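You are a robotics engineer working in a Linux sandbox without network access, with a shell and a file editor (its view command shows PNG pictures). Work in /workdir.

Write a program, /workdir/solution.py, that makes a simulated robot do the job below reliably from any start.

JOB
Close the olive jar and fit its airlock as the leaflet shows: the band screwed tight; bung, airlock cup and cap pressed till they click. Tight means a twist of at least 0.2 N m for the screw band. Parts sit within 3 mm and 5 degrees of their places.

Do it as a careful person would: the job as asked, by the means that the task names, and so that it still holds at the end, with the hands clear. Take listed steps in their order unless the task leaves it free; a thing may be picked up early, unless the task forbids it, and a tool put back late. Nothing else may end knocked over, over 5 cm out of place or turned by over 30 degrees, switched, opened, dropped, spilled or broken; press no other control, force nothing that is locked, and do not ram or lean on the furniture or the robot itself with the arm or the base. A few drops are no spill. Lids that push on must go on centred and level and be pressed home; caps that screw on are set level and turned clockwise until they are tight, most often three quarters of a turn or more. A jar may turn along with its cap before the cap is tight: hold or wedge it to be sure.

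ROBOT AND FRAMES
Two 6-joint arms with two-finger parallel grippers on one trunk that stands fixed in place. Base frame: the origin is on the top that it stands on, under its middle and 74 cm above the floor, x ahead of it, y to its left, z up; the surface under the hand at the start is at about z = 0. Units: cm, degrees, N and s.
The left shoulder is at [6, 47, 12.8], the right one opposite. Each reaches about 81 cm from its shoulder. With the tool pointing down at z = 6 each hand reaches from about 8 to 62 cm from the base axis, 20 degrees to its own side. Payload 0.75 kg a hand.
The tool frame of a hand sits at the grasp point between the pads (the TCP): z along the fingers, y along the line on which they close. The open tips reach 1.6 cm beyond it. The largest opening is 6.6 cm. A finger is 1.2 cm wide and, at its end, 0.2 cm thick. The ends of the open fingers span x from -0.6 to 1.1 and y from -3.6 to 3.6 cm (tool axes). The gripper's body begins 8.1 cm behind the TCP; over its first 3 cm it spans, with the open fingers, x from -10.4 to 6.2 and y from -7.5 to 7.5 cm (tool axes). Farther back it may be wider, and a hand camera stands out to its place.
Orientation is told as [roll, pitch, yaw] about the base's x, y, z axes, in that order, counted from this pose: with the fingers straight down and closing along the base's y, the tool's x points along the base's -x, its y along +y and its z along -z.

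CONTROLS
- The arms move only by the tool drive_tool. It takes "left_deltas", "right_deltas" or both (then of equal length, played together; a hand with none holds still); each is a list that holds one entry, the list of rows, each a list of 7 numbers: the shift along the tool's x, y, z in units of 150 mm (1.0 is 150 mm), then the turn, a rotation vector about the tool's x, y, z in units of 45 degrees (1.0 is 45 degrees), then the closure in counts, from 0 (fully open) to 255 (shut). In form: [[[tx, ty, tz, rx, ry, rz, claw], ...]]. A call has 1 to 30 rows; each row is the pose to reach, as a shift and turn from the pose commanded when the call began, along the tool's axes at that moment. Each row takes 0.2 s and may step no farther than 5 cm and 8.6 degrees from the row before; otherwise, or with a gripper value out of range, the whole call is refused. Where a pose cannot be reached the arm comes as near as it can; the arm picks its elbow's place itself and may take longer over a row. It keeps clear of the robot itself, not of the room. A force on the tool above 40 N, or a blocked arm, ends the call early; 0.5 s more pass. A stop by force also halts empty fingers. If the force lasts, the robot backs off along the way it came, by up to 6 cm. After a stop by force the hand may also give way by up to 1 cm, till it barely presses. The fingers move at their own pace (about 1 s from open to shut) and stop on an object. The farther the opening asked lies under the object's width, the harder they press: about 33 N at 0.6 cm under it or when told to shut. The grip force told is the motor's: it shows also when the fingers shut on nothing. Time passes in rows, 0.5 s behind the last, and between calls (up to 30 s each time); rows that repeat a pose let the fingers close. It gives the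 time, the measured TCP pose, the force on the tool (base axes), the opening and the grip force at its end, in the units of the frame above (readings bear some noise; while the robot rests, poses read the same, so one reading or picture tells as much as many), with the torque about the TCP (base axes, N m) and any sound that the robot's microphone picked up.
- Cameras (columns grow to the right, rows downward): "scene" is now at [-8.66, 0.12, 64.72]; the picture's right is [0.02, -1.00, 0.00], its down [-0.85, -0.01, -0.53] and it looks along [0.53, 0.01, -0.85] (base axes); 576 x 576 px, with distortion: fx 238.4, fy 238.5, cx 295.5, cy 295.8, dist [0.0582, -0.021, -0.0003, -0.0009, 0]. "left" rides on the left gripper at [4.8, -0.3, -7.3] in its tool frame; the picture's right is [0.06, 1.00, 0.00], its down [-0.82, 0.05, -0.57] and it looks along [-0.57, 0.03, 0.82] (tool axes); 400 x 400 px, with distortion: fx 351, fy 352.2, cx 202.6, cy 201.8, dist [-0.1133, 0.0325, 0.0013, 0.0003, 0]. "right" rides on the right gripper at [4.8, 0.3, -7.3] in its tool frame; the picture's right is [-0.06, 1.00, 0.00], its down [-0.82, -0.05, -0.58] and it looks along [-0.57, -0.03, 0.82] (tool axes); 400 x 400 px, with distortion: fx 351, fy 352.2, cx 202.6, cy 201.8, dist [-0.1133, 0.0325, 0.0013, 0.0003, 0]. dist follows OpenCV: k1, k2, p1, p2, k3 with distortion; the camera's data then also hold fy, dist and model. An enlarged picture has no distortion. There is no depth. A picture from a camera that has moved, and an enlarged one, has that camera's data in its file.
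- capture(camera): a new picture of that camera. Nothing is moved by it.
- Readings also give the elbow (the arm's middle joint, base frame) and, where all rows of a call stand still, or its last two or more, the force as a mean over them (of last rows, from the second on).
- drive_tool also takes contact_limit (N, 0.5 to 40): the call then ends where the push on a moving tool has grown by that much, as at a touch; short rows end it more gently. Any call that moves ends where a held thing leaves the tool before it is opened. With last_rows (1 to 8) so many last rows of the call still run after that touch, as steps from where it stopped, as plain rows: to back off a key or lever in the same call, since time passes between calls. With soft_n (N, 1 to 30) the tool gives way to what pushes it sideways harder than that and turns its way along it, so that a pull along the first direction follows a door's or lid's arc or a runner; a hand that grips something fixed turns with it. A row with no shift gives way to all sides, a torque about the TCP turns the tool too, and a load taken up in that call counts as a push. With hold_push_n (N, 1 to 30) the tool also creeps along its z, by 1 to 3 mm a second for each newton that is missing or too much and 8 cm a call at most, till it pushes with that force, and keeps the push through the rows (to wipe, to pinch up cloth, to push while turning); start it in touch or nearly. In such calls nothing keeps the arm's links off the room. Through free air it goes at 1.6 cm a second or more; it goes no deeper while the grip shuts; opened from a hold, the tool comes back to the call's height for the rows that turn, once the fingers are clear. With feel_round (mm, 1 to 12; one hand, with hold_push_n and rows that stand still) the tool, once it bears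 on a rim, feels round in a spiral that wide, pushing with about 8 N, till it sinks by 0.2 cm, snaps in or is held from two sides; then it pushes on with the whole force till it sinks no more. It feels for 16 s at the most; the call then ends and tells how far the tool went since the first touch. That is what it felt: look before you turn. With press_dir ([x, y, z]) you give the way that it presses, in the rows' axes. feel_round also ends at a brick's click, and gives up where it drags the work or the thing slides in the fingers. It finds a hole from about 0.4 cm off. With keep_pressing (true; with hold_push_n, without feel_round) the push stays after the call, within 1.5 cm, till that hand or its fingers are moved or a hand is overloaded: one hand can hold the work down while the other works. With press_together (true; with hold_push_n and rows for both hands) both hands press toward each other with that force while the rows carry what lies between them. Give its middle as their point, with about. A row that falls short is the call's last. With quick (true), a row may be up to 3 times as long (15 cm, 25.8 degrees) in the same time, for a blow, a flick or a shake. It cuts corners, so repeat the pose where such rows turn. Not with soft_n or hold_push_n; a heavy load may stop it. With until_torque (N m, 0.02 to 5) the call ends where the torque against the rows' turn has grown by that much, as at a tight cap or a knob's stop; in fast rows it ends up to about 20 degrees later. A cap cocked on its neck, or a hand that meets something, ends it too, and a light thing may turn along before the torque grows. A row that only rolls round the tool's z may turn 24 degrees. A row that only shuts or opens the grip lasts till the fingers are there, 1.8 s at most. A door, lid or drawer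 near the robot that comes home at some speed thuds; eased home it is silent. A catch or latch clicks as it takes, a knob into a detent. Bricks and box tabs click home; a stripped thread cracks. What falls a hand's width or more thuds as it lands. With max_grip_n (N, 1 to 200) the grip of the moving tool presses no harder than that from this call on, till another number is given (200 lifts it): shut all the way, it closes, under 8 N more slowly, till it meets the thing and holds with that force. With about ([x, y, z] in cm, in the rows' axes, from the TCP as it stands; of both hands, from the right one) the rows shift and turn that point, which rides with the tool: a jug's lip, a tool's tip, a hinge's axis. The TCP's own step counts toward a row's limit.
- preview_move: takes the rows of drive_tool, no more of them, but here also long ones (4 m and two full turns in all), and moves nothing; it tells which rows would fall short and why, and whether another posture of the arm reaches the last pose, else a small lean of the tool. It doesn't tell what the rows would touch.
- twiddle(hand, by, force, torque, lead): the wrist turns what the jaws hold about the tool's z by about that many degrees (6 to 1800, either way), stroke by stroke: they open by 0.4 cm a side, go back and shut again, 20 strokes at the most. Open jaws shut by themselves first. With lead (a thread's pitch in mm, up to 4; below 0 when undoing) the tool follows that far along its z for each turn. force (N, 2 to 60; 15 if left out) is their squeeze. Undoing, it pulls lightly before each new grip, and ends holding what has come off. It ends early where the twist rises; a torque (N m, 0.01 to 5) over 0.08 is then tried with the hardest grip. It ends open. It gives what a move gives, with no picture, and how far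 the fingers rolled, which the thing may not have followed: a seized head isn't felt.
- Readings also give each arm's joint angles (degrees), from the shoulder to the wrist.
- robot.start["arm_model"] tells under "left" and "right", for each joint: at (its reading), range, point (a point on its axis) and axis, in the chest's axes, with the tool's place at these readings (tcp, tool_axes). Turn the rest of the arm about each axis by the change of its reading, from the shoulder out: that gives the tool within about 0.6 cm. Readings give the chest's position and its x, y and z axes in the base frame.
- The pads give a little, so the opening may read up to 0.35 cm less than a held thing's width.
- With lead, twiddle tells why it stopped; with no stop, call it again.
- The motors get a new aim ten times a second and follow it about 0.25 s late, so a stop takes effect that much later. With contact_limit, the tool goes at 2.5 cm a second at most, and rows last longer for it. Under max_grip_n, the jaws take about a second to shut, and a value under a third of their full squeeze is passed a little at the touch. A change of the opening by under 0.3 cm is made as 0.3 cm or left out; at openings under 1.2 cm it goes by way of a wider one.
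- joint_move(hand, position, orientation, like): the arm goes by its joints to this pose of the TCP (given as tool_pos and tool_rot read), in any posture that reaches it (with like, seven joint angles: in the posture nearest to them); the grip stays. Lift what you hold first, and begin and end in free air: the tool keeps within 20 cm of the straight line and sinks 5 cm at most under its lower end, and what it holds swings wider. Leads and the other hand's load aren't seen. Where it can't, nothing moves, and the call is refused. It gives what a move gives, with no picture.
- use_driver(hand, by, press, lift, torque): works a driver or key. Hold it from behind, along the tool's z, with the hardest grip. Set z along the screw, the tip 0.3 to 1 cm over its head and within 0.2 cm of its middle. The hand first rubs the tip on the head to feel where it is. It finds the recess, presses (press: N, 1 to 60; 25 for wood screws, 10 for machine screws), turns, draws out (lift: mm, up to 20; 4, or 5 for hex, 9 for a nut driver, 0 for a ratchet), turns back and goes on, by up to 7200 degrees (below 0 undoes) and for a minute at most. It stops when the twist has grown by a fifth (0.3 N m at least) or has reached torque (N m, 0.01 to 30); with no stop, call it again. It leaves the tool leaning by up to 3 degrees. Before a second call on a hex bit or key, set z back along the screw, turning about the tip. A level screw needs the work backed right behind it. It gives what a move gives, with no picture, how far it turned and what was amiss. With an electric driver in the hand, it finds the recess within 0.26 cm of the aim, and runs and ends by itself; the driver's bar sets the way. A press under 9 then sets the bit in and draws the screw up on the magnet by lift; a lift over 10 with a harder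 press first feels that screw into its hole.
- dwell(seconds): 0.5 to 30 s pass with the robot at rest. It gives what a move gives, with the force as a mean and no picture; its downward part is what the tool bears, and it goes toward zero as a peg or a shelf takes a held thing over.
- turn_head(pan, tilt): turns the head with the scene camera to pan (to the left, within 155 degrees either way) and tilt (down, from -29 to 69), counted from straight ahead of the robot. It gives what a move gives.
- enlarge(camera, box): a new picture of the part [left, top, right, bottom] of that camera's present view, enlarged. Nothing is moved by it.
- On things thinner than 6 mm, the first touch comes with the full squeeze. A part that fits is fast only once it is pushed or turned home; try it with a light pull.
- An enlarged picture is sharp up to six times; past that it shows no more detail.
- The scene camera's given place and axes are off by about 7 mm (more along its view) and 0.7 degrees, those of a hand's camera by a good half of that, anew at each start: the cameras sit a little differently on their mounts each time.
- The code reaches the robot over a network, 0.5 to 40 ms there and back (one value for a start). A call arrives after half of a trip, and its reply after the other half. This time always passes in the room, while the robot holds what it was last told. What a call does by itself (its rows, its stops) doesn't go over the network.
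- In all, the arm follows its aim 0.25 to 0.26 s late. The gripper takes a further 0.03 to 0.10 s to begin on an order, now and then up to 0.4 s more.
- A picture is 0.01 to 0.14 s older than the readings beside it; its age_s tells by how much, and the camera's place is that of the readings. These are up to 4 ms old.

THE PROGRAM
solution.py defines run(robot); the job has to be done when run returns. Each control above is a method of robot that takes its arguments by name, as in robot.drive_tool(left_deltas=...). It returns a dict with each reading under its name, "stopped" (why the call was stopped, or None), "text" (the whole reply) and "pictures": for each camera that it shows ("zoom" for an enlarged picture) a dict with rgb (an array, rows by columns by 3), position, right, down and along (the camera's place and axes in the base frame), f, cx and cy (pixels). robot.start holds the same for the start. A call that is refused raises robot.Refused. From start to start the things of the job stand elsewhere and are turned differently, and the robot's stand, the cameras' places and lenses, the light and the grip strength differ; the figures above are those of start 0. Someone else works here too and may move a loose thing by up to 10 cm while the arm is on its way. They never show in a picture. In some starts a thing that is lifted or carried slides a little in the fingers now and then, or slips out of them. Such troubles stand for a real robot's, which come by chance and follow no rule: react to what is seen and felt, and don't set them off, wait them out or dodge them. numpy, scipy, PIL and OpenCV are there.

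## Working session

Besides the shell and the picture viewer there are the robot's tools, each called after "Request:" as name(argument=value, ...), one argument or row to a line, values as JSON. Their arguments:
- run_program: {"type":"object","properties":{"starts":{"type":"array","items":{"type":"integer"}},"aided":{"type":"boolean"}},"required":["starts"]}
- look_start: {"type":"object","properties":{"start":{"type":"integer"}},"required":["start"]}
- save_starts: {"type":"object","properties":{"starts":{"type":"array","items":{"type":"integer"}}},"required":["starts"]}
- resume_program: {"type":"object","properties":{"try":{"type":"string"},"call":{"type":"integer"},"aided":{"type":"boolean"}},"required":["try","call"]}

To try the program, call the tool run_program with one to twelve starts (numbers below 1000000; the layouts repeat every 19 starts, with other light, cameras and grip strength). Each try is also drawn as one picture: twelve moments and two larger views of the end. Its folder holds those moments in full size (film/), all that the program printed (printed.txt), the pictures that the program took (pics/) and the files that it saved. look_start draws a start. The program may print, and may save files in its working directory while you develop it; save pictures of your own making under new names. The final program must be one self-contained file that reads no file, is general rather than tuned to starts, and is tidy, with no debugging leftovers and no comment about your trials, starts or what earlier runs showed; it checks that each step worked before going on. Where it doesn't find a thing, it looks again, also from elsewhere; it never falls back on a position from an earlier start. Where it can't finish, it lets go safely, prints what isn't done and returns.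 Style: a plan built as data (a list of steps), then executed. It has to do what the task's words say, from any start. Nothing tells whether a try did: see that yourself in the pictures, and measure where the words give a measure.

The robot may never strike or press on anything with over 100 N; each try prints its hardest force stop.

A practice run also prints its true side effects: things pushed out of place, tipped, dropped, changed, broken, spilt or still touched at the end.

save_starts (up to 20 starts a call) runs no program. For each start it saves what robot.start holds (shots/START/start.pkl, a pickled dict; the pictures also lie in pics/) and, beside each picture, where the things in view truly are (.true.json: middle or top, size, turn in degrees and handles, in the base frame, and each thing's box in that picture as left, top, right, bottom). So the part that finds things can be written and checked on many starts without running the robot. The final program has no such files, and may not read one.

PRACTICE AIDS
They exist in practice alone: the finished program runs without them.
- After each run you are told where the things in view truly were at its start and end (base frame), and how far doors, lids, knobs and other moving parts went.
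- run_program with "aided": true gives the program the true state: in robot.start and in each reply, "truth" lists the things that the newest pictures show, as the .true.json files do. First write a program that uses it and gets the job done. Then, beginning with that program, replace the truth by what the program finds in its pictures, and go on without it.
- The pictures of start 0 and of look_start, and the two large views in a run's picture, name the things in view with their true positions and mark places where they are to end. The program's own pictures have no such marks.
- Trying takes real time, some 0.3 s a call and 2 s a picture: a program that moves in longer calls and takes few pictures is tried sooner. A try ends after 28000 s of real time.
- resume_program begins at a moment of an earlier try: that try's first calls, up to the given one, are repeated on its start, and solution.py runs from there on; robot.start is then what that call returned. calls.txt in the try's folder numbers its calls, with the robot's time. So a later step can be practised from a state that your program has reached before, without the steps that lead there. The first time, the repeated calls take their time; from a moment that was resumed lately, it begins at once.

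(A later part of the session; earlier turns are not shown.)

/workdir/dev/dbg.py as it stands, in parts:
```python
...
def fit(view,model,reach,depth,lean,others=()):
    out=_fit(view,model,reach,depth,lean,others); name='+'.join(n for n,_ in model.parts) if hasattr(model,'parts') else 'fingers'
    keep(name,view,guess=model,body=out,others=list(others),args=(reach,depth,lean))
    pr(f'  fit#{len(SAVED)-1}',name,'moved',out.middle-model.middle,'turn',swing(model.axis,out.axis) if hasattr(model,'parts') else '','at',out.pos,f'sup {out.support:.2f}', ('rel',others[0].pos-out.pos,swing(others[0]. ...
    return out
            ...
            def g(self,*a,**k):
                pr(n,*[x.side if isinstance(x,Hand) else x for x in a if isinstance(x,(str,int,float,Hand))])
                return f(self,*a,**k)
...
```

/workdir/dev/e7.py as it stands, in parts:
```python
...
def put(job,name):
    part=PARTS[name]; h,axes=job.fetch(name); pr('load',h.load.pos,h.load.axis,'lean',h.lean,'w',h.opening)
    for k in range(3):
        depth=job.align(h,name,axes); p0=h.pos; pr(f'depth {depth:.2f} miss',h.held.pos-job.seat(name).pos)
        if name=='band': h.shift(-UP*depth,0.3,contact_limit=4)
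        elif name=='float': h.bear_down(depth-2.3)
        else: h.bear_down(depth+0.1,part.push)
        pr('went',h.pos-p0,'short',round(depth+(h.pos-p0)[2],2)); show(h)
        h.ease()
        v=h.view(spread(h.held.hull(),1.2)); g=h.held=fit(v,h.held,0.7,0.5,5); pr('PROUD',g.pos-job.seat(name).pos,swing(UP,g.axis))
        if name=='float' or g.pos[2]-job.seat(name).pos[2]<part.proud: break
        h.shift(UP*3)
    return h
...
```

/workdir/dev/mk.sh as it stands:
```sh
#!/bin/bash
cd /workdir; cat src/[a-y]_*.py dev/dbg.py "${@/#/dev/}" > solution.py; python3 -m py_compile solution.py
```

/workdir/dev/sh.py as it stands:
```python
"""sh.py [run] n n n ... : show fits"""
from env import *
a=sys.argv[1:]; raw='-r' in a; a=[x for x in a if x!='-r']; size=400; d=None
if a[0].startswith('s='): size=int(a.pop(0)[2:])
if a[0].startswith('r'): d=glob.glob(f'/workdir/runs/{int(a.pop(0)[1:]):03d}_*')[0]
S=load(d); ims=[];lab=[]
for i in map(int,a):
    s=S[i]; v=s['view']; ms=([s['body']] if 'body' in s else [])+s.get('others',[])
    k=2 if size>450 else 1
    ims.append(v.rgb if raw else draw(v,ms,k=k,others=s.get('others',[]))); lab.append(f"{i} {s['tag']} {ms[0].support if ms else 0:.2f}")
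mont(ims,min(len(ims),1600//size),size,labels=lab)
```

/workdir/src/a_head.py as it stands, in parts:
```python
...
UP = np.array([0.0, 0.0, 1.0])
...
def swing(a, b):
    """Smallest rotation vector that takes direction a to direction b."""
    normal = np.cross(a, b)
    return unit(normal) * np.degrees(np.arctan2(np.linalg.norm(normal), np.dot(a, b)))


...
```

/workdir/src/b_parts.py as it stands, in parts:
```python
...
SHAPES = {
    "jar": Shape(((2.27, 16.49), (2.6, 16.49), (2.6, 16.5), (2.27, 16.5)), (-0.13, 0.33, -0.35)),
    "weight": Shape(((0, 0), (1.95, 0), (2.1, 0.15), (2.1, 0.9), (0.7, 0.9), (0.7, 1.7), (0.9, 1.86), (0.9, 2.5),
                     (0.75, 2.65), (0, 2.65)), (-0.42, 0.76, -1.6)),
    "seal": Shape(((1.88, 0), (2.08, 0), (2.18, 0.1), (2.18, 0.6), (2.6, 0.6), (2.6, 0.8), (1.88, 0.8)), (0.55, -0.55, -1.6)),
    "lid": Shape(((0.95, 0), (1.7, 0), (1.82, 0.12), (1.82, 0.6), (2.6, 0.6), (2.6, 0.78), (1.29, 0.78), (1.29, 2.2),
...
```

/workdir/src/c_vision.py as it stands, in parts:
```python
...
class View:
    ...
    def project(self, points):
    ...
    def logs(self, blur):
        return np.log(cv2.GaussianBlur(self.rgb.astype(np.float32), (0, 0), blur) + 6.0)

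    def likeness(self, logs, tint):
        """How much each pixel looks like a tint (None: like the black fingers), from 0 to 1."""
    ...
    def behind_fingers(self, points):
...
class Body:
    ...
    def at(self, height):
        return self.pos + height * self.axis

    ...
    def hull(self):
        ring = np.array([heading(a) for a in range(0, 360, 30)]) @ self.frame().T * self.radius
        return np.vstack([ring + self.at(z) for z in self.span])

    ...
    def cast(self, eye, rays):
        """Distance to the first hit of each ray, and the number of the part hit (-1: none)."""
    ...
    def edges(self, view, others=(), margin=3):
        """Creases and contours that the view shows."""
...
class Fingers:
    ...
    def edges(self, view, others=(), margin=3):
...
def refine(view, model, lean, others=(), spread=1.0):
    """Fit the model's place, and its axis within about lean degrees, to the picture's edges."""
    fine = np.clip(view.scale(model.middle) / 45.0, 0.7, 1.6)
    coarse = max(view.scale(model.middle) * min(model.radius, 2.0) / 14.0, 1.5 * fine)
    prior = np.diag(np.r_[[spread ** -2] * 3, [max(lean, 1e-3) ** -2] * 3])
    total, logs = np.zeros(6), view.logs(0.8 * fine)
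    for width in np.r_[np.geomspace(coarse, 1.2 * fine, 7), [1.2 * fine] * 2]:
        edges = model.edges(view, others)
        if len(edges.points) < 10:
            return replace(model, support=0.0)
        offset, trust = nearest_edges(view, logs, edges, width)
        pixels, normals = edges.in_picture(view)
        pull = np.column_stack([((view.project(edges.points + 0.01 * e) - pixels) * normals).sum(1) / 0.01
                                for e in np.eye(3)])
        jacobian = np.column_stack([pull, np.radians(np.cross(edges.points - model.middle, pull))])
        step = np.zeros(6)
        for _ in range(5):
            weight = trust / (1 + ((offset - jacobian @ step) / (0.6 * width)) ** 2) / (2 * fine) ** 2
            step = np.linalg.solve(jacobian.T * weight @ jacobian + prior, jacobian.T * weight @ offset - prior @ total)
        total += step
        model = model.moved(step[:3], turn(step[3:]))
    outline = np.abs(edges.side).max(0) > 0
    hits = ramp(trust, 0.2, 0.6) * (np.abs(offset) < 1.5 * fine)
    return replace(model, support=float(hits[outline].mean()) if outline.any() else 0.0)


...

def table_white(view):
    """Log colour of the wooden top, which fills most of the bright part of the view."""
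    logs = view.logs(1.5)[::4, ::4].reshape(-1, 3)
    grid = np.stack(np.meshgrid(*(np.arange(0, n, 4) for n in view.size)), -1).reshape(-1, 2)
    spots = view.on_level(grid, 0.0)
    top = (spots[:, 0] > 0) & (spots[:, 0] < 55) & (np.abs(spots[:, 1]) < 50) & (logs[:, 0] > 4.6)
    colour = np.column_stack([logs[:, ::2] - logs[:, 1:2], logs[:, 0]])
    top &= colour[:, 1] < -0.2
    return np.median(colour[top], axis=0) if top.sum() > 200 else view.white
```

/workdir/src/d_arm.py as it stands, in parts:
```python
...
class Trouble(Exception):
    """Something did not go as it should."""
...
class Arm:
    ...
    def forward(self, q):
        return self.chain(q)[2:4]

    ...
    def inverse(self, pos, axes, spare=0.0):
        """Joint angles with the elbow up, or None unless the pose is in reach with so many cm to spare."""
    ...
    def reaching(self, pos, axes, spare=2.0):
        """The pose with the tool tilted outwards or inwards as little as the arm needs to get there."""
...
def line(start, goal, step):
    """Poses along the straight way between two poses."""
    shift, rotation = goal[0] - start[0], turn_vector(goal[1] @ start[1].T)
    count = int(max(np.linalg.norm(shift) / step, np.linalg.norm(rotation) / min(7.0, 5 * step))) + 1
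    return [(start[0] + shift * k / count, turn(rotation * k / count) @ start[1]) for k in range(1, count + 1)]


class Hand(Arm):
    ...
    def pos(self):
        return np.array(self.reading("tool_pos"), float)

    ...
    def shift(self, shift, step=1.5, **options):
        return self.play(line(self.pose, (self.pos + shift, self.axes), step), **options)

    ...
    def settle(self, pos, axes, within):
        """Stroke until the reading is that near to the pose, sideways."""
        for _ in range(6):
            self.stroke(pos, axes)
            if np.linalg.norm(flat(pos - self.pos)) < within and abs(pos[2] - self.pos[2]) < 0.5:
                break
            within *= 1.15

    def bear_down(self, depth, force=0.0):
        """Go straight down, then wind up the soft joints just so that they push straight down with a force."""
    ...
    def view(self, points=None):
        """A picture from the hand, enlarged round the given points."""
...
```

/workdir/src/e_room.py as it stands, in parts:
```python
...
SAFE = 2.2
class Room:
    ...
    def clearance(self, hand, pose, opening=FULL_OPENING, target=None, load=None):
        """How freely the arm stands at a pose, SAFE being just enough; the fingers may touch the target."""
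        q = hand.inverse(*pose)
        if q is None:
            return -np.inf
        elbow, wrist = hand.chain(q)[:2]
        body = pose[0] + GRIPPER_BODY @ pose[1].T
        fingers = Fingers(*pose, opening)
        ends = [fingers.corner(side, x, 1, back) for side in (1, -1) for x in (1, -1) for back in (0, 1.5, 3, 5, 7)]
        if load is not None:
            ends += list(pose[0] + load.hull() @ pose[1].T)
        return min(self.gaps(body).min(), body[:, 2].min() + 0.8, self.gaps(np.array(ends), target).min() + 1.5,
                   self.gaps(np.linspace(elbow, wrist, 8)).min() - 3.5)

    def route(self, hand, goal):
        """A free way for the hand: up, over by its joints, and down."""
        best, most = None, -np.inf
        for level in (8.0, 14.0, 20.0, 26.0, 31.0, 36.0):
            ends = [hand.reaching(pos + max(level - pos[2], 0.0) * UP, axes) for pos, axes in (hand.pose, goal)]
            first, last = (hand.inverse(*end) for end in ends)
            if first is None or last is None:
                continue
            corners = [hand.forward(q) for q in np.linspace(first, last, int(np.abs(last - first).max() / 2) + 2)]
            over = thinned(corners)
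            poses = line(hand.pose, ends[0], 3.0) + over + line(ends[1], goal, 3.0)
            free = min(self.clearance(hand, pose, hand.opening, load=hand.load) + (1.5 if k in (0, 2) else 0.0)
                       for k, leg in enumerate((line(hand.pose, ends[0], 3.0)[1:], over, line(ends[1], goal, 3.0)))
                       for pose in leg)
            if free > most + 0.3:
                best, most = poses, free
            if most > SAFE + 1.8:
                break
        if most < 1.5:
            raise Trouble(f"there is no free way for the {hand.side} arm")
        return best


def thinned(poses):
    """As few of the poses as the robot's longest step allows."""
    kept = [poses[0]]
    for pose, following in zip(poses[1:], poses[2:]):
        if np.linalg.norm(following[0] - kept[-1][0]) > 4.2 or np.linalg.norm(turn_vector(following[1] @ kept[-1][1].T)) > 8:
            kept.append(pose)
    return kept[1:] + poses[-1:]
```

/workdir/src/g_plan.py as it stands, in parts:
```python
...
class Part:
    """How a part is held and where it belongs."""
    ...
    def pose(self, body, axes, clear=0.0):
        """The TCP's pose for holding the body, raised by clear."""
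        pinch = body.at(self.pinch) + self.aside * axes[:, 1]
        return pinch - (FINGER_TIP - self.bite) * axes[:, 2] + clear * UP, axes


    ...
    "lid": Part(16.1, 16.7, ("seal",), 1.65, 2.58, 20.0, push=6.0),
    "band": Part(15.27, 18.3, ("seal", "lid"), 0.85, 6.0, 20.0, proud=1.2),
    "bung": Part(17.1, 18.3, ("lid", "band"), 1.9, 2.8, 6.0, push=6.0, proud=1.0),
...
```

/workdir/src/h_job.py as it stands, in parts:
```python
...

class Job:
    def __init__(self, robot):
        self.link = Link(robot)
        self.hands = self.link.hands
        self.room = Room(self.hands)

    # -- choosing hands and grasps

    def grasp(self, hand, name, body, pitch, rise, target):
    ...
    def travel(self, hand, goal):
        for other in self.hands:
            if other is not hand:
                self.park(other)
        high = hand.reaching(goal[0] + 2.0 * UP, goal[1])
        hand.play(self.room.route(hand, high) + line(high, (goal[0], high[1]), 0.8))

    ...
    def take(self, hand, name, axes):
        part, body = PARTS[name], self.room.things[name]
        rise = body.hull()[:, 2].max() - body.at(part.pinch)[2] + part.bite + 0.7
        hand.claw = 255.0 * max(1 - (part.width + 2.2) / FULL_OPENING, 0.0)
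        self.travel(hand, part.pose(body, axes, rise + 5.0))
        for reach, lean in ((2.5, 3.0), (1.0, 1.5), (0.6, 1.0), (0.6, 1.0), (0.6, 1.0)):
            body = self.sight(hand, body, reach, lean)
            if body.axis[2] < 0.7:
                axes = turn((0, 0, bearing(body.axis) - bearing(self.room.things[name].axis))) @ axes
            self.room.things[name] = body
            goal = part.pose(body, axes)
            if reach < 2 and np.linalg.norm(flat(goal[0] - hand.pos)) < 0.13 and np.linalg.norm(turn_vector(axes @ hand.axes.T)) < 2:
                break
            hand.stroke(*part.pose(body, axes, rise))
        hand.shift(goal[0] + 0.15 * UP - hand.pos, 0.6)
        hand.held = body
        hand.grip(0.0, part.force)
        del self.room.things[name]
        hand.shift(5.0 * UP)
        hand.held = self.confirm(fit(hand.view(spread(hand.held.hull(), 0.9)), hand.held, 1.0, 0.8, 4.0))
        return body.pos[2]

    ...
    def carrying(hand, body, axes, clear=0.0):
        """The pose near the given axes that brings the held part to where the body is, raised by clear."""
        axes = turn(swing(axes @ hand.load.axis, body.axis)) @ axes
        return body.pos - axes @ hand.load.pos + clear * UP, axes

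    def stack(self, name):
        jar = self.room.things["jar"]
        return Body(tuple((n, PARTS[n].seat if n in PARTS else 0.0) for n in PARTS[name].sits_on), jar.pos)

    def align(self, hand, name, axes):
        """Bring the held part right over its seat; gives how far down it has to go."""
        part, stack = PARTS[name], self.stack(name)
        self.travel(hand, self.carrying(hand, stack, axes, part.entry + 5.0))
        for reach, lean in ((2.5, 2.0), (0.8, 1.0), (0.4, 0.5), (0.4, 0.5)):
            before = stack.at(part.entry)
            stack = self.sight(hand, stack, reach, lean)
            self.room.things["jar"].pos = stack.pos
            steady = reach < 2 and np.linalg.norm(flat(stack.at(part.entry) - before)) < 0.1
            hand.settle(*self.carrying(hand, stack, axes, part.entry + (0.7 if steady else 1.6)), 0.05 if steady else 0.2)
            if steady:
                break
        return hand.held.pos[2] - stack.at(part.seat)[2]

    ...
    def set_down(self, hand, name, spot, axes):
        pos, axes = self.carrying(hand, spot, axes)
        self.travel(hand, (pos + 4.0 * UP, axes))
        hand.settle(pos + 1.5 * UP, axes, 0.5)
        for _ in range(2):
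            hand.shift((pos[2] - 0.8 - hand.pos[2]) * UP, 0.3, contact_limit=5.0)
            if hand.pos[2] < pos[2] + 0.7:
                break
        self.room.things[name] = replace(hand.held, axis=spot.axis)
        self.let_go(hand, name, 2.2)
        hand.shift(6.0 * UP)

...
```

```bash
cd /workdir; cat $(ls -d runs/* | tail -1)/log.txt | cut -c1-260 | sed 's/array//g'
```

```text
[2 1]    TRUE JAR [27.6, -8.0, 8.3, -98.0, 0]
[2 1]   fit#0 fingers moved [ 0.22 -0.27 -0.61] turn  at [28.46 42.71 31.18] sup 0.97 
[4 4]   fit#1 fingers moved [-0.64  0.09 -0.13] turn  at [ 27.55 -42.67  31.73] sup 1.00 
[4 4] fetch weight
[4 4] take right weight
[6 10]   fit#2 weight moved [ 0.69  0.45 -0.55] turn [-0.83 -5.38  0.  ] at [13.71  3.03 -0.54] sup 0.92 
[8 12]   fit#3 weight moved [-0.03  0.01 -0.  ] turn [-0.17  0.22 -0.  ] at [12.67  3.2  -0.53] sup 0.92 
[12 17]   fit#4 weight moved [0.02 0.05 0.28] turn [ 0.37  0.13 -0.01] at [12.6   2.53  2.16] sup 0.82 
[12 17] load [0.2  0.04 2.99] [-0.08 -0.   -1.  ] lean [ 5.25 -0.24  0.  ] w 1.68
[12 17] align right weight
[14 21]    TRUE weight [-0.5 -0.6 23.4] tilt 1
[14 21]   fit#5 weight moved [-0.   -0.   -0.03] turn [-0.17 -0.01  0.  ] at [27.63 -7.97 21.89] sup 0.92 
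[14 21]   fit#6 jar moved [ 0.44  0.54 -0.02] turn [ 0.2  -0.35  0.  ] at [28.14 -7.4  -0.02] sup 0.77 ('rel', ([-0.51, -0.57, 21.91]), ([-0.59, -1.32, -0.01]))
[17 26]    TRUE weight [-0.1 -0.1 19.5] tilt 0
[17 26]   fit#7 weight moved [0.02 0.01 0.  ] turn [-0.04 -0.05  0.  ] at [28.02 -7.5  18.07] sup 0.91 
[17 26]   fit#8 jar moved [ 0.07  0.01 -0.07] turn [ 0.03 -0.09 -0.  ] at [28.08 -7.47 -0.1 ] sup 0.81 ('rel', ([-0.07, -0.02, 18.16]), ([0.17, 0.07, 0.  ]))
[19 30] depth 4.11 miss [-0.01 -0.05  4.11]
[20 33] went [-0.02  0.06 -3.88] short 0.23
[20 33]  p [28.02 -7.53 16.24] F [1.0, 1.0, 14.8] [-0.09, -0.47, 4.07] M [-0.29, 0.25, -0.07] w 1.68 13.1
[22 34]    TRUE weight [-0.1 -0.1 14.4] tilt 0
[22 34]   fit#9 weight moved [-0.03 -0.03 -0.23] turn [-0.64  0.42 -0.  ] at [27.99 -7.49 12.99] sup 0.64 
[22 34] PROUD [-0.06 -0.01  0.01] [-0.64  0.37  0.  ]
[22 34] let_go right  0.6
[25 37]   fit#10 weight moved [-0.05 -0.02  0.09] turn [-0.23  0.16  0.  ] at [28.   -7.51 13.07] sup 0.82 
[25 37] CHECK weight [-0.05 -0.02  0.09] [-0.23  0.16  0.  ]
[25 37] fetch seal
[25 37] take left seal
[28 46]   fit#11 seal moved [ 0.12 -0.45  0.14] turn [-1.01 -0.78  0.  ] at [38.73 -0.36  0.14] sup 0.94 
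[30 49]   fit#12 seal moved [0.06 0.03 0.13] turn [ 0.12 -0.17  0.  ] at [38.68 -0.18  0.29] sup 0.97 
[34 54]   fit#13 seal moved [0.06 0.06 0.37] turn [-0.43  0.01  0.02] at [38.18  0.27  2.75] sup 0.93 
[34 54] load [ 0.25 -2.2   1.69] [-0.34  0.   -0.94] lean [-0.23  1.28  0.  ] w 0.78
[34 54] align left seal
[36 58]    TRUE seal [ 0.6  0.7 21.9] tilt 7
[36 58]   fit#14 seal moved [ 0.01  0.02 -0.01] turn [ 0.03  0.06 -0.  ] at [28.12 -7.8  21.83] sup 0.95 
[36 58]   fit#15 jar moved [-0.61 -0.53  0.53] turn [-4.75  0.99  0.  ] at [27.16 -9.38  0.49] sup 0.73 ('rel', ([ 0.97,  1.59, 21.34]), ([ 0.58,  4.37, -0.37]))
[39 62]    TRUE seal [ 0.   0.8 18.8] tilt 5
[39 62]   fit#16 seal moved [ 0.01 -0.06  0.03] turn [-0.12 -0.16  0.  ] at [27.55 -7.5  18.57] sup 0.95 
[39 62]   fit#17 jar moved [-0.07 -0.12 -0.09] turn [-2.14  0.08  0.  ] at [27.46 -8.2   0.21] sup 0.73 ('rel', ([ 0.09,  0.7 , 18.36]), ([-2.04,  0.06,  0.  ]))
[44 73] depth 1.24 miss [0.02 0.02 1.24]
[45 76] went [-0.26 -0.28 -1.27] short -0.03
[45 76]  p [29.13 -6.54 17.7 ] F [5.3, -14.4, 15.2] [-0.5, 1.46, 2.5] M [0.14, 0.16, 0.05] w 0.7 6.8
[47 77]    TRUE seal [-0.2  0.8 16.9] tilt 1; JAR [27.4, -8.0, 8.3, -100.0, 0]
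[47 77]   fit#18 seal moved [-0.02  0.26  0.64] turn [ 6.94 -1.15  0.04] at [27.25 -7.47 16.68] sup 0.93 
[47 77] PROUD [-0.24 -0.01  0.63] [ 6.63 -1.46  0.  ]
[48 79] align left seal
[50 81]    TRUE seal [ 0.   0.4 20.3] tilt 6
[50 81]   fit#19 seal moved [ 0.   -0.03 -0.1 ] turn [-0.09 -2.54 -0.06] at [27.45 -7.94 20.13] sup 0.92 
[50 81]   fit#20 jar moved [-0.01 -0.38 -0.05] turn [ 6.43 -1.15  0.  ] at [27.81 -5.99  0.21] sup 0.73 ('rel', ([-0.37, -1.95, 19.92]), ([5.09, 0.56, 0.17]))
[53 85]    TRUE seal [ 0.   0.1 18.4] tilt 1
[53 85]   fit#21 seal moved [ 0.   -0.   -0.03] turn [-0.07 -0.25 -0.  ] at [27.4  -8.36 18.33] sup 0.93 
[53 85]   fit#22 jar moved [-0.04 -0.03  0.01] turn [-0.26  0.1  -0.  ] at [27.32 -8.43  0.27] sup 0.74 ('rel', ([ 0.08,  0.07, 18.06]), ([-0.58,  0.61, -0.  ]))
[58 96] depth 1.49 miss [-0.08  0.01  1.49]
[59 99] went [ 0.01 -0.05 -0.02] short 1.47
[59 99]  p [29.23 -7.37 18.52] F [2.4, -4.7, 27.0] [-0.5, 1.46, 2.5] M [0.26, 0.02, 0.01] w 0.64 5.4
[61 100]    TRUE seal [-0.2  0.  17.7] tilt 2
[61 100]   fit#23 seal moved [0.02 0.03 0.04] turn [ 0.02 -0.35  0.01] at [27.29 -8.4  17.68] sup 0.94 
[61 100] PROUD [-0.07 -0.05  1.52] [-1.05 -1.2   0.  ]
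[62 101] align left seal
[64 103]    TRUE seal [-0.2 -0.3 20.7] tilt 2
[64 103]   fit#24 seal moved [-0.03 -0.01 -0.04] turn [ 0.14 -0.02  0.  ] at [27.23 -8.69 20.65] sup 0.94 
[64 103]   fit#25 jar moved [ 0.02  0.06 -0.06] turn [ 1.32  0.56 -0.  ] at [27.22 -7.9   0.21] sup 0.85 ('rel', ([ 0.01, -0.79, 20.44]), ([ 2.69,  1.03, -0.  ]))
[67 108]   fit#26 seal moved [0.03 0.01 0.  ] turn [-0.09 -0.21 -0.  ] at [27.45 -8.36 18.34] sup 0.93 
[67 108]   fit#27 jar moved [-0.03 -0.03  0.05] turn [-1.24 -0.19  0.  ] at [27.45 -8.77  0.26] sup 0.77 ('rel', ([ 0.01,  0.42, 18.09]), ([-1.17, -0.01, -0.  ]))
[69 113] depth 1.56 miss [-0.03 -0.03  1.56]
[70 115] went [ 0.01 -0.05 -0.02] short 1.54
[70 115]  p [29.29 -7.46 18.55] F [2.7, -3.2, 24.2] [-0.5, 1.46, 2.5] M [0.1, 0.05, -0.07] w 0.64 5.9
[72 116]    TRUE seal [-0.1 -0.1 17.8] tilt 3
[72 116]   fit#28 seal moved [-0.03 -0.04  0.02] turn [-0.  -0.1  0. ] at [27.36 -8.52 17.68] sup 0.93 
[72 116] PROUD [-0.03 -0.16  1.54] [-1.67 -1.6   0.  ]
[73 118] let_go left  0.8
[79 126]    TRUE seal [ 0.  -0.2 16.7] tilt 9
[79 126]   fit#29 seal moved [ 0.01 -0.27  0.44] turn [-7.4  -2.68  0.  ] at [27.41 -8.68 16.58] sup 0.98 
[79 126] CHECK seal [ 0.03 -0.32  0.44] [-7.4  -2.68  0.  ]
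[81 131] pressed 12 p [27.14 -7.71 18.85] F [0.9, -5.4, 16.4] [-1.2, 2.14, -1.27] M [-0.3, -0.39, -0.06] w 4.2 0.0
[81 131] went [-0.07  0.11 -1.35]
[84 135]    TRUE seal [-0.1 -0.1 16.3] tilt 0
[84 135]   fit#30 seal moved [ 0.02 -0.1   0.04] turn [ 0.72 -0.3   0.  ] at [27.41 -8.45 16.18] sup 0.98 
[84 135] CHECK seal [ 0.03 -0.09  0.04] [ 0.72 -0.3   0.  ]
[84 135] fetch lid
[84 135] take left lid
[87 144]   fit#31 lid moved [-0.59  0.31 -0.23] turn [ 0.35  1.28 -0.  ] at [13.69 30.21 -0.23] sup 0.93 
[89 146]   fit#32 lid moved [-0.01  0.07  0.09] turn [-0.05 -0.04  0.  ] at [13.89 30.22 -0.16] sup 0.89 
[93 151]   fit#33 lid moved [-0.09 -0.06  0.11] turn [-0.39  0.09  0.  ] at [13.72 30.66  4.14] sup 0.98 
[93 151] load [0.77 0.02 2.71] [-0.43  0.   -0.9 ] lean [1.46 0.9  0.  ] w 2.44
[93 151] align left lid
[96 158]    TRUE lid [-0.2 -0.1 23.3] tilt 7
[96 158]   fit#34 lid moved [-0.02 -0.    0.02] turn [-0.15  0.03 -0.01] at [27.29 -8.75 22.54] sup 0.91 
[96 158]   fit#35 seal moved [ 0.17 -0.1   0.12] turn [ 0.56 -1.4   0.  ] at [27.95 -8.3   0.36] sup 1.00 ('rel', ([-0.67, -0.45, 22.18]), ([6.45, 0.46, 0.16]))
[99 163]    TRUE lid [-0.1  0.  19.5] tilt 1
[99 163]   fit#36 lid moved [-0.02  0.03  0.01] turn [-0.27 -0.01  0.  ] at [27.28 -8.6  18.65] sup 0.84 
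[99 163]   fit#37 seal moved [-0.08 -0.   -0.08] turn [-0.04  0.06 -0.  ] at [27.25 -8.56  0.27] sup 0.98 ('rel', ([ 0.03, -0.03, 18.39]), ([ 0.21, -0.25, -0.  ]))
[104 174] depth 1.24 miss [-0.07  0.02  1.24]
[105 176] went [ 0.02 -0.07 -1.31] short -0.07
[105 176]  p [27.09 -8.22 19.05] F [1.9, -2.9, 6.7] [0.04, -0.71, 4.51] M [-0.36, -0.03, -0.06] w 2.44 17.9
[107 177]    TRUE weight [-0.1 -0.1 14.4] tilt 0; lid [-0.1  0.  17.2] tilt 0
[107 177]   fit#38 lid moved [ 0.03 -0.01  0.01] turn [-0.04  0.06  0.  ] at [27.26 -8.61 16.33] sup 0.85 
[107 177] PROUD [-0.01 -0.06 -0.03] [ 0.38 -0.22  0.  ]
[107 177] let_go left  1.0
[110 181]    TRUE lid [-0.1 -0.1 17.2] tilt 0
[110 181]   fit#39 lid moved [-0.01 -0.11 -0.07] turn [ 0.36 -0.16  0.  ] at [27.26 -8.65 16.3 ] sup 0.88 
[110 181] CHECK lid [-0.01 -0.11 -0.07] [ 0.36 -0.16  0.  ]
[110 181] fetch band
[110 181] take left band
[111 186] TEXT heard: thud
[112 186]   fit#40 band moved [ 0.18 -0.25  0.24] turn [ 0.28 -0.11  0.  ] at [38.58 15.25  0.24] sup 0.96 
[114 188]   fit#41 band moved [-0.02  0.07  0.02] turn [ 0.06 -0.    0.  ] at [38.54 15.28  0.27] sup 0.96 
[116 190]   fit#42 band moved [0.01 0.02 0.03] turn [ 0.02  0.05 -0.  ] at [38.55 15.29  0.29] sup 0.96 
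[120 194]   fit#43 band moved [-0.03 -0.05  0.12] turn [-0.91 -0.77  0.  ] at [38.11 15.73  3.45] sup 0.99 
[120 194] load [0.29 0.   1.97] [-0.4   0.   -0.91] lean [-0.27  0.69  0.  ] w 5.77
[120 194] align left band
[122 198]   fit#44 band moved [ 0.02 -0.03 -0.03] turn [ 0.02 -0.12  0.02] at [27.15 -8.89 24.7 ] sup 0.98 
[122 198]   fit#45 seal+lid moved [0.   0.36 0.07] turn [-1.98 -0.75  0.  ] at [27.5  -8.78  0.35] sup 1.00 ('rel', ([-0.35, -0.1 , 24.35]), ([ 6.58,  3.82, -0.05]))
[125 203]   fit#46 band moved [-0.02  0.01  0.02] turn [-0.01  0.07  0.  ] at [27.22 -7.88 20.19] sup 1.00 
[125 203]   fit#47 seal+lid moved [-0.08 -0.17 -0.62] turn [-0.3   0.56  0.  ] at [26.91 -8.13 -0.28] sup 0.78 ('rel', ([ 0.31,  0.25, 20.47]), ([-0.33,  0.29,  0.  ]))
[127 206]   fit#48 band moved [ 0.05 -0.    0.03] turn [ 0.04 -0.02  0.  ] at [27.16 -8.04 19.67] sup 0.99 
[127 206]   fit#49 seal+lid moved [ 0.04 -0.02 -0.05] turn [-0.    0.15  0.  ] at [27.12 -8.04 -0.34] sup 0.76 ('rel', ([ 0.04,  0.  , 20.01]), ([ 0.05,  0.22, -0.  ]))
[128 208] depth 3.78 miss [-0.03 -0.04  3.78]
[129 210] STOP stopped in row 7 (left hand): the force on the tool changed by as much as was asked; the commanded pose now lies on the row's line, as far along as the tool got
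[129 210] went [ 0.    0.13 -1.72] short 2.06
[129 210]  p [26.91 -7.43 18.89] F [-3.1, 8.6, -4.7] [-0.28, 1.08, 3.33] M [-0.21, -0.05, -0.01] w 5.74 17.7
[131 211]   fit#50 band moved [-0.02 -0.01 -0.03] turn [ 0.01 -0.17 -0.  ] at [27.07 -7.92 17.63] sup 0.99 
[131 211] PROUD [-0.11  0.12  2.7 ] [ 0.59 -0.07  0.  ]
[132 212] align left band
[134 214]   fit#51 band moved [ 0.   -0.02  0.01] turn [-0.05  0.02 -0.  ] at [27.18 -8.6  21.23] sup 1.00 
[134 214]   fit#52 seal+lid moved [ 0.57 -1.66  0.06] turn [-0.24  0.3   0.  ] at [27.67 -9.77 -0.28] sup 0.24 ('rel', ([-0.49,  1.17, 21.51]), ([ 0.86,  0.8 , -0.01]))
[134 214] Traceback (most recent call last):
  File "solution.py", line 1105, in run
    h=put(job,'band'); job.let_go(h,'',1.0); h.settle(h.pos+UP*3,h.axes,.5); check(job,h,'band')
  File "solution.py", line 1067, in put
    depth=job.align(h,name,axes); p0=h.pos; pr(f'depth {depth:.2f} miss',h.held.pos-job.seat(name).pos)
  File "solution.py", line 1046, in g
    return f(self,*a,**k)
  File "solution.py", line 943, in align
    stack = self.sight(hand, stack, reach, lean)
  File "solution.py", line 897, in sight
    return hand.level(self.confirm(fit(view, body, reach, 0.8 * reach, lean, held)))
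                      ~~~~~~~~~~~~^^^^^^^^^^^^^^^^^^^^^^^^^^^^^^^^^^^^^^^^^^^^^^^^^
  File "solution.py", line 902, in confirm
    raise Trouble(f"the {body.parts[-1][0]} is not where it was expected")
<run_path>.Trouble: the lid is not where it was expected
```

View /workdir/runs/010_start8/film.png

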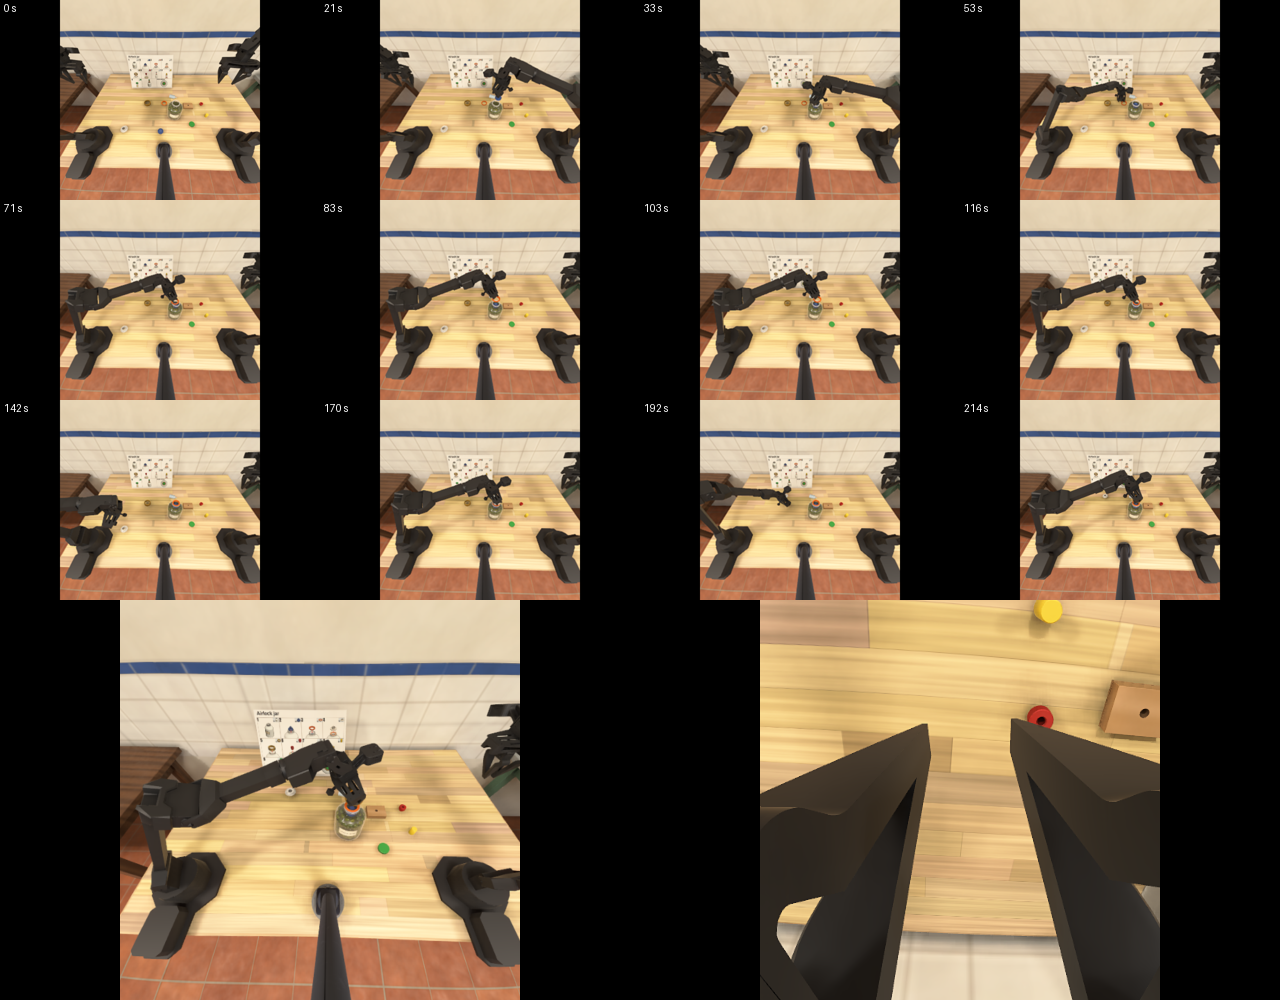

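```bash
cd /workdir/dev; python3 sh.py 15 17 18 20 39 45 47 52; sed -n 108,114p ../runs/010_start8/calls.txt | cut -c1-400
```

```text
108 178.5 s drive_tool
109 180.8 s drive_tool
110 180.8 s enlarge
111 185.6 s drive_tool
112 185.6 s enlarge
113 187.9 s drive_tool
114 188.0 s enlarge
```

View /workdir/m1.png

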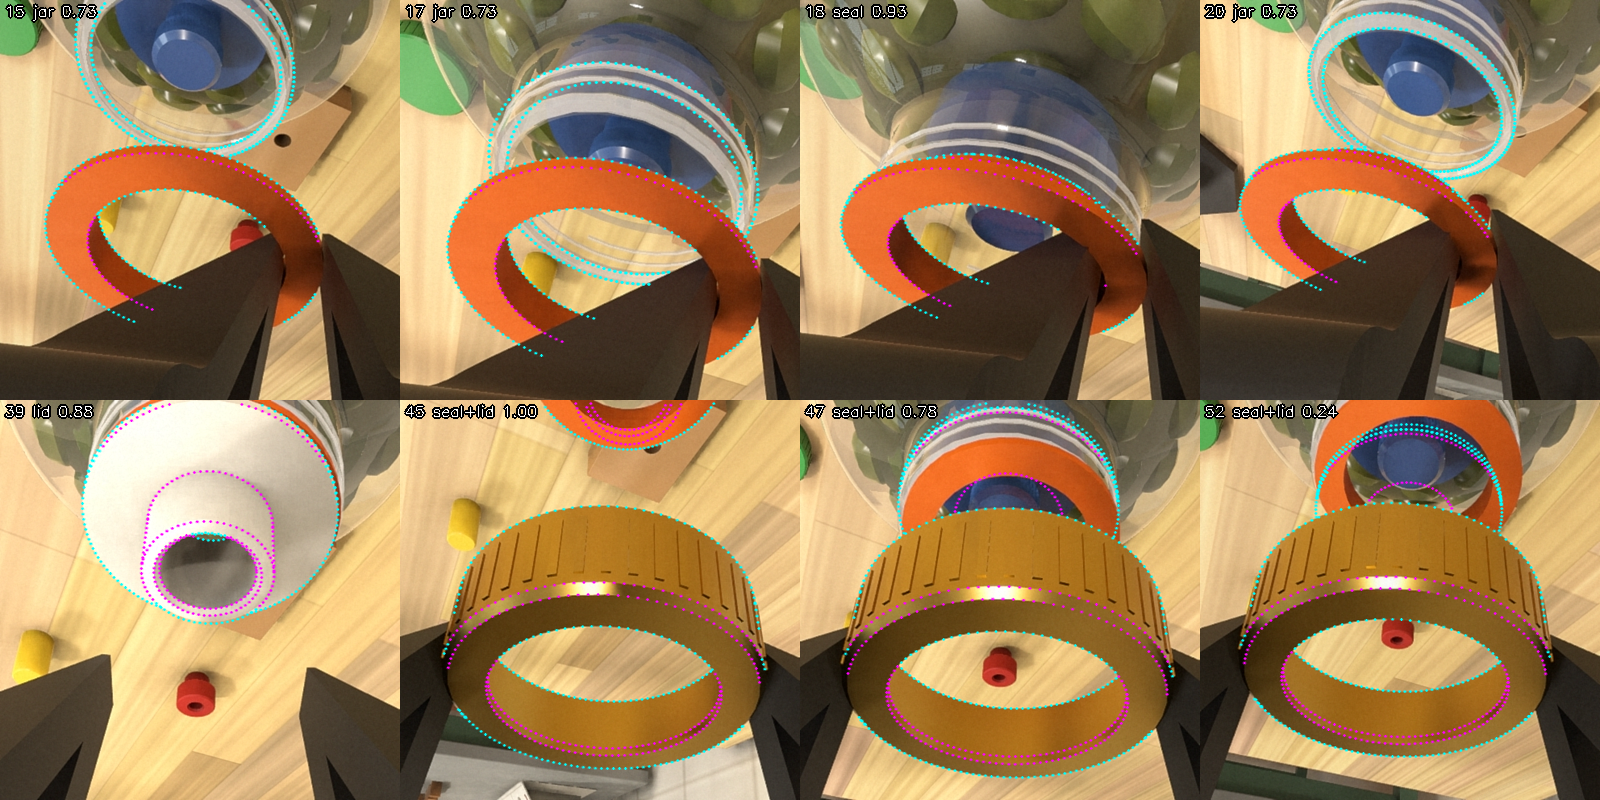

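```bash
cd /workdir; python3 - <<'EOF'
p='src/e_room.py'; s=open(p).read()
a=s.index("    def route(self"); b=s.index("def thinned")
s=s[:a]+'''    def route(self, hand, goal):
        """A free way for the hand: up, over by its joints, and down."""
        def freedom(poses):
            return min(self.clearance(hand, pose, hand.opening, load=hand.load) for pose in poses)

        best, most = None, -np.inf
        for level in (10.0, 16.0, 22.0, 27.0, 32.0, 37.0):
            ends = [hand.reaching(pos + max(level - pos[2], 0.0) * UP, axes) for pos, axes in (hand.pose, goal)]
            first, last = (hand.inverse(*end) for end in ends)
            if first is None or last is None:
                continue
            steps = int(np.abs(last - first).max() / 1.5) + 2
            over = [ends[0]] + thinned([hand.forward(q) for q in np.linspace(first, last, steps)]) + [ends[1]]
            up, down = line(hand.pose, ends[0], 3.0), line(ends[1], goal, 3.0)
            free = min(freedom(over) - 3.5, freedom(up[len(up) > 1:] + down))
            if free > most:
                best, most = up + over + down, free
            if most > SAFE:
                break
        if most < 0.0:
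            raise Trouble(f"there is no free way for the {hand.side} arm")
        return best


'''+s[b:]
s=s.replace("body[:, 2].min() + 0.8,","2 * body[:, 2].min() - 0.6,")
open(p,'w').write(s)

p='src/c_vision.py'; s=open(p).read()
s=s.replace('''    return replace(model, support=float(hits[outline].mean()) if outline.any() else 0.0)''','''    whole = np.abs(model.edges(view, margin=-1000).side).max(0).sum()
    return replace(model, support=float(hits[outline].sum() / max(outline.sum(), 0.25 * whole, 1)))''')
s=s.replace('''def table_white(view):''','''def fill(view, body, others=()):
    """How much of the top part's visible face has its tint."""
    corners = np.clip(view.project(body.hull()), 0, view.size - 1)
    pixels = np.stack(np.meshgrid(*np.linspace(corners.min(0), corners.max(0), 40).T), -1).reshape(-1, 2)
    rays = view.rays(pixels)
    distance, number = body.cast(view.eye, rays)
    seen = number == len(body.parts) - 1
    for other in others:
        seen &= other.cast(view.eye, rays)[0] > distance
    seen[seen] = ~view.behind_fingers(view.eye + rays[seen] * distance[seen, None])
    u, v = np.round(pixels[seen]).astype(int).T
    return float(view.likeness(view.logs(1.5)[v, u], SHAPES[body.parts[-1][0]].tint).sum() / max(seen.sum(), 10))


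def table_white(view):''')
open(p,'w').write(s)

p='src/h_job.py'; s=open(p).read()
s=s.replace('''        self.travel(hand, part.pose(body, axes, rise + 5.0))
        for reach, lean in ((2.5, 3.0), (1.0, 1.5), (0.6, 1.0), (0.6, 1.0), (0.6, 1.0)):''','''        self.travel(hand, backed(part.pose(body, axes, rise), 5.0))
        for reach, lean in ((2.5, 3.0), (1.0, 1.0), (0.6, 0.5), (0.6, 0.5), (0.6, 0.5)):''')
s=s.replace('''        self.travel(hand, self.carrying(hand, stack, axes, part.entry + 5.0))
        for reach, lean in ((2.5, 2.0), (0.8, 1.0), (0.4, 0.5), (0.4, 0.5)):''','''        self.travel(hand, backed(self.carrying(hand, stack, axes, self.room.stack_top + 1.5), 4.5))
        for reach, lean in ((2.5, 0.05 if part.sits_on == ("jar",) else 0.7), (0.8, 0.05), (0.4, 0.05), (0.4, 0.05)):''')
s=s.replace('''class Job:''','''def backed(pose, distance):
    return pose[0] - distance * pose[1][:, 2], pose[1]


class Job:''')
s=s.replace("contact_limit=5.0","contact_limit=8.0")
open(p,'w').write(s)
p='src/g_plan.py'; s=open(p).read()
s=s.replace('Part(15.27, 18.3,','Part(15.27, 16.9,')
open(p,'w').write(s)
p='dev/dbg.py'; s=open(p).read()
s=s.replace("f'sup {out.support:.2f}', ('rel',others[0].pos-out.pos,swing(others[0].axis,out.axis)) if others else '')","f'sup {out.support:.2f}', f'fill {fill(view,out,others):.2f}' if hasattr(model,'parts') else '', f'rel {others[0].pos-out.at(others[0].pos[2]-out.pos[2])}' if others else '')")
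open(p,'w').write(s)
p='dev/e7.py'; s=open(p).read()
s=s.replace("if name=='band': h.shift(-UP*depth,0.3,contact_limit=4)","if name=='band': h.bear_down(depth-0.4)")
s=s.replace("if name=='float' or g.pos","if name in('float','seal') or g.pos")
s=s.replace("h.settle(h.pos+UP*3,h.axes,.5)","h.shift(UP*2.5); h.settle(*backed(h.pose,2),.5)")
open(p,'w').write(s)
EOF
dev/mk.sh e7.py
```

```text
(no output)
```

Request:
run_program(
  starts=[8],
  aided=true,
)

```text
start 8: the program ran to its end; ended at 23 s after 15 calls; force stops 0; side effects: oj weight is still touched; picture: runs/011_start8/film.png
truly, at the start (base frame, cm): olive jar middle [27.6, -8.0, 8.3], turned -98.0 degrees; stoneware weight middle [12.9, 2.6, 1.3], turned 97.0 degrees; rubber seal middle [38.6, 0.1, 0.4], turned -93.0 degrees; lid with a hole middle [14.3, 29.9, 1.1], turned -12.0 degrees; airlock float middle [26.2, -34.2, 1.7], turned 27.0 degrees; screw band middle [38.4, 15.5, 0.9], turned 5.0 degrees; rubber bung middle [37.5, -32.8, 1.3], turned 27.0 degrees; airlock cup middle [45.3, -8.3, 1.8], turned 167.0 degrees; airlock cap middle [18.8, -21.5, 0.6], turned -34.0 degrees; airlock holder middle [35.5, -21.0, 1.1], turned -90.0 degrees
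truly, at the end (base frame, cm): olive jar middle [27.6, -8.0, 8.3], turned -98.0 degrees; stoneware weight middle [12.7, 2.0, 4.0], turned 98.0 degrees; rubber seal middle [38.6, 0.1, 0.4], turned -93.0 degrees; lid with a hole middle [14.3, 29.9, 1.1], turned -12.0 degrees; screw band middle [38.4, 15.5, 0.9], turned 5.0 degrees; rubber bung middle [37.5, -32.8, 1.3], turned 27.0 degrees; airlock cup middle [45.3, -8.3, 1.8], turned 167.0 degrees; airlock cap middle [18.8, -21.5, 0.6], turned -34.0 degrees; airlock holder middle [35.5, -21.0, 1.1], turned -90.0 degrees
```

```bash
cd /workdir; cat $(ls -d runs/* | tail -1)/log.txt | cut -c1-230 | awk '/fetch band/{p=1} p||!/fit#/'
```

```text
[2 2]    TRUE JAR [27.6, -8.0, 8.3, -98.0, 0]
[4 4] fetch weight
[4 4] take right weight
[15 23] load [ 0.06 -0.    3.  ] [-0.08  0.01 -1.  ] lean [ 5.35 -0.15  0.  ] w 1.68
[15 23] align right weight
[15 23] Traceback (most recent call last):
  File "solution.py", line 1122, in run
    h=put(job,'weight'); job.let_go(h,'',0.6); h.shift(UP*7,1); check(job,h,'weight')
  File "solution.py", line 1087, in put
    depth=job.align(h,name,axes); p0=h.pos; pr(f'depth {depth:.2f} miss',h.held.pos-job.seat(name).pos)
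  File "solution.py", line 1066, in g
    return f(self,*a,**k)
  File "solution.py", line 960, in align
    self.travel(hand, backed(self.carrying(hand, stack, axes, self.room.stack_top + 1.5), 4.5))
    ~~~~~~~~~~~^^^^^^^^^^^^^^^^^^^^^^^^^^^^^^^^^^^^^^^^^^^^^^^^^^^^^^^^^^^^^^^^^^^^^^^^^^^^^^^^
  File "solution.py", line 904, in travel
    hand.play(self.room.route(hand, high) + line(high, (goal[0], high[1]), 0.8))
              ~~~~~~~~~~~~~~~^^^^^^^^^^^^
  File "solution.py", line 795, in route
    raise Trouble(f"there is no free way for the {hand.side} arm")
<run_path>.Trouble: there is no free way for the right arm
```

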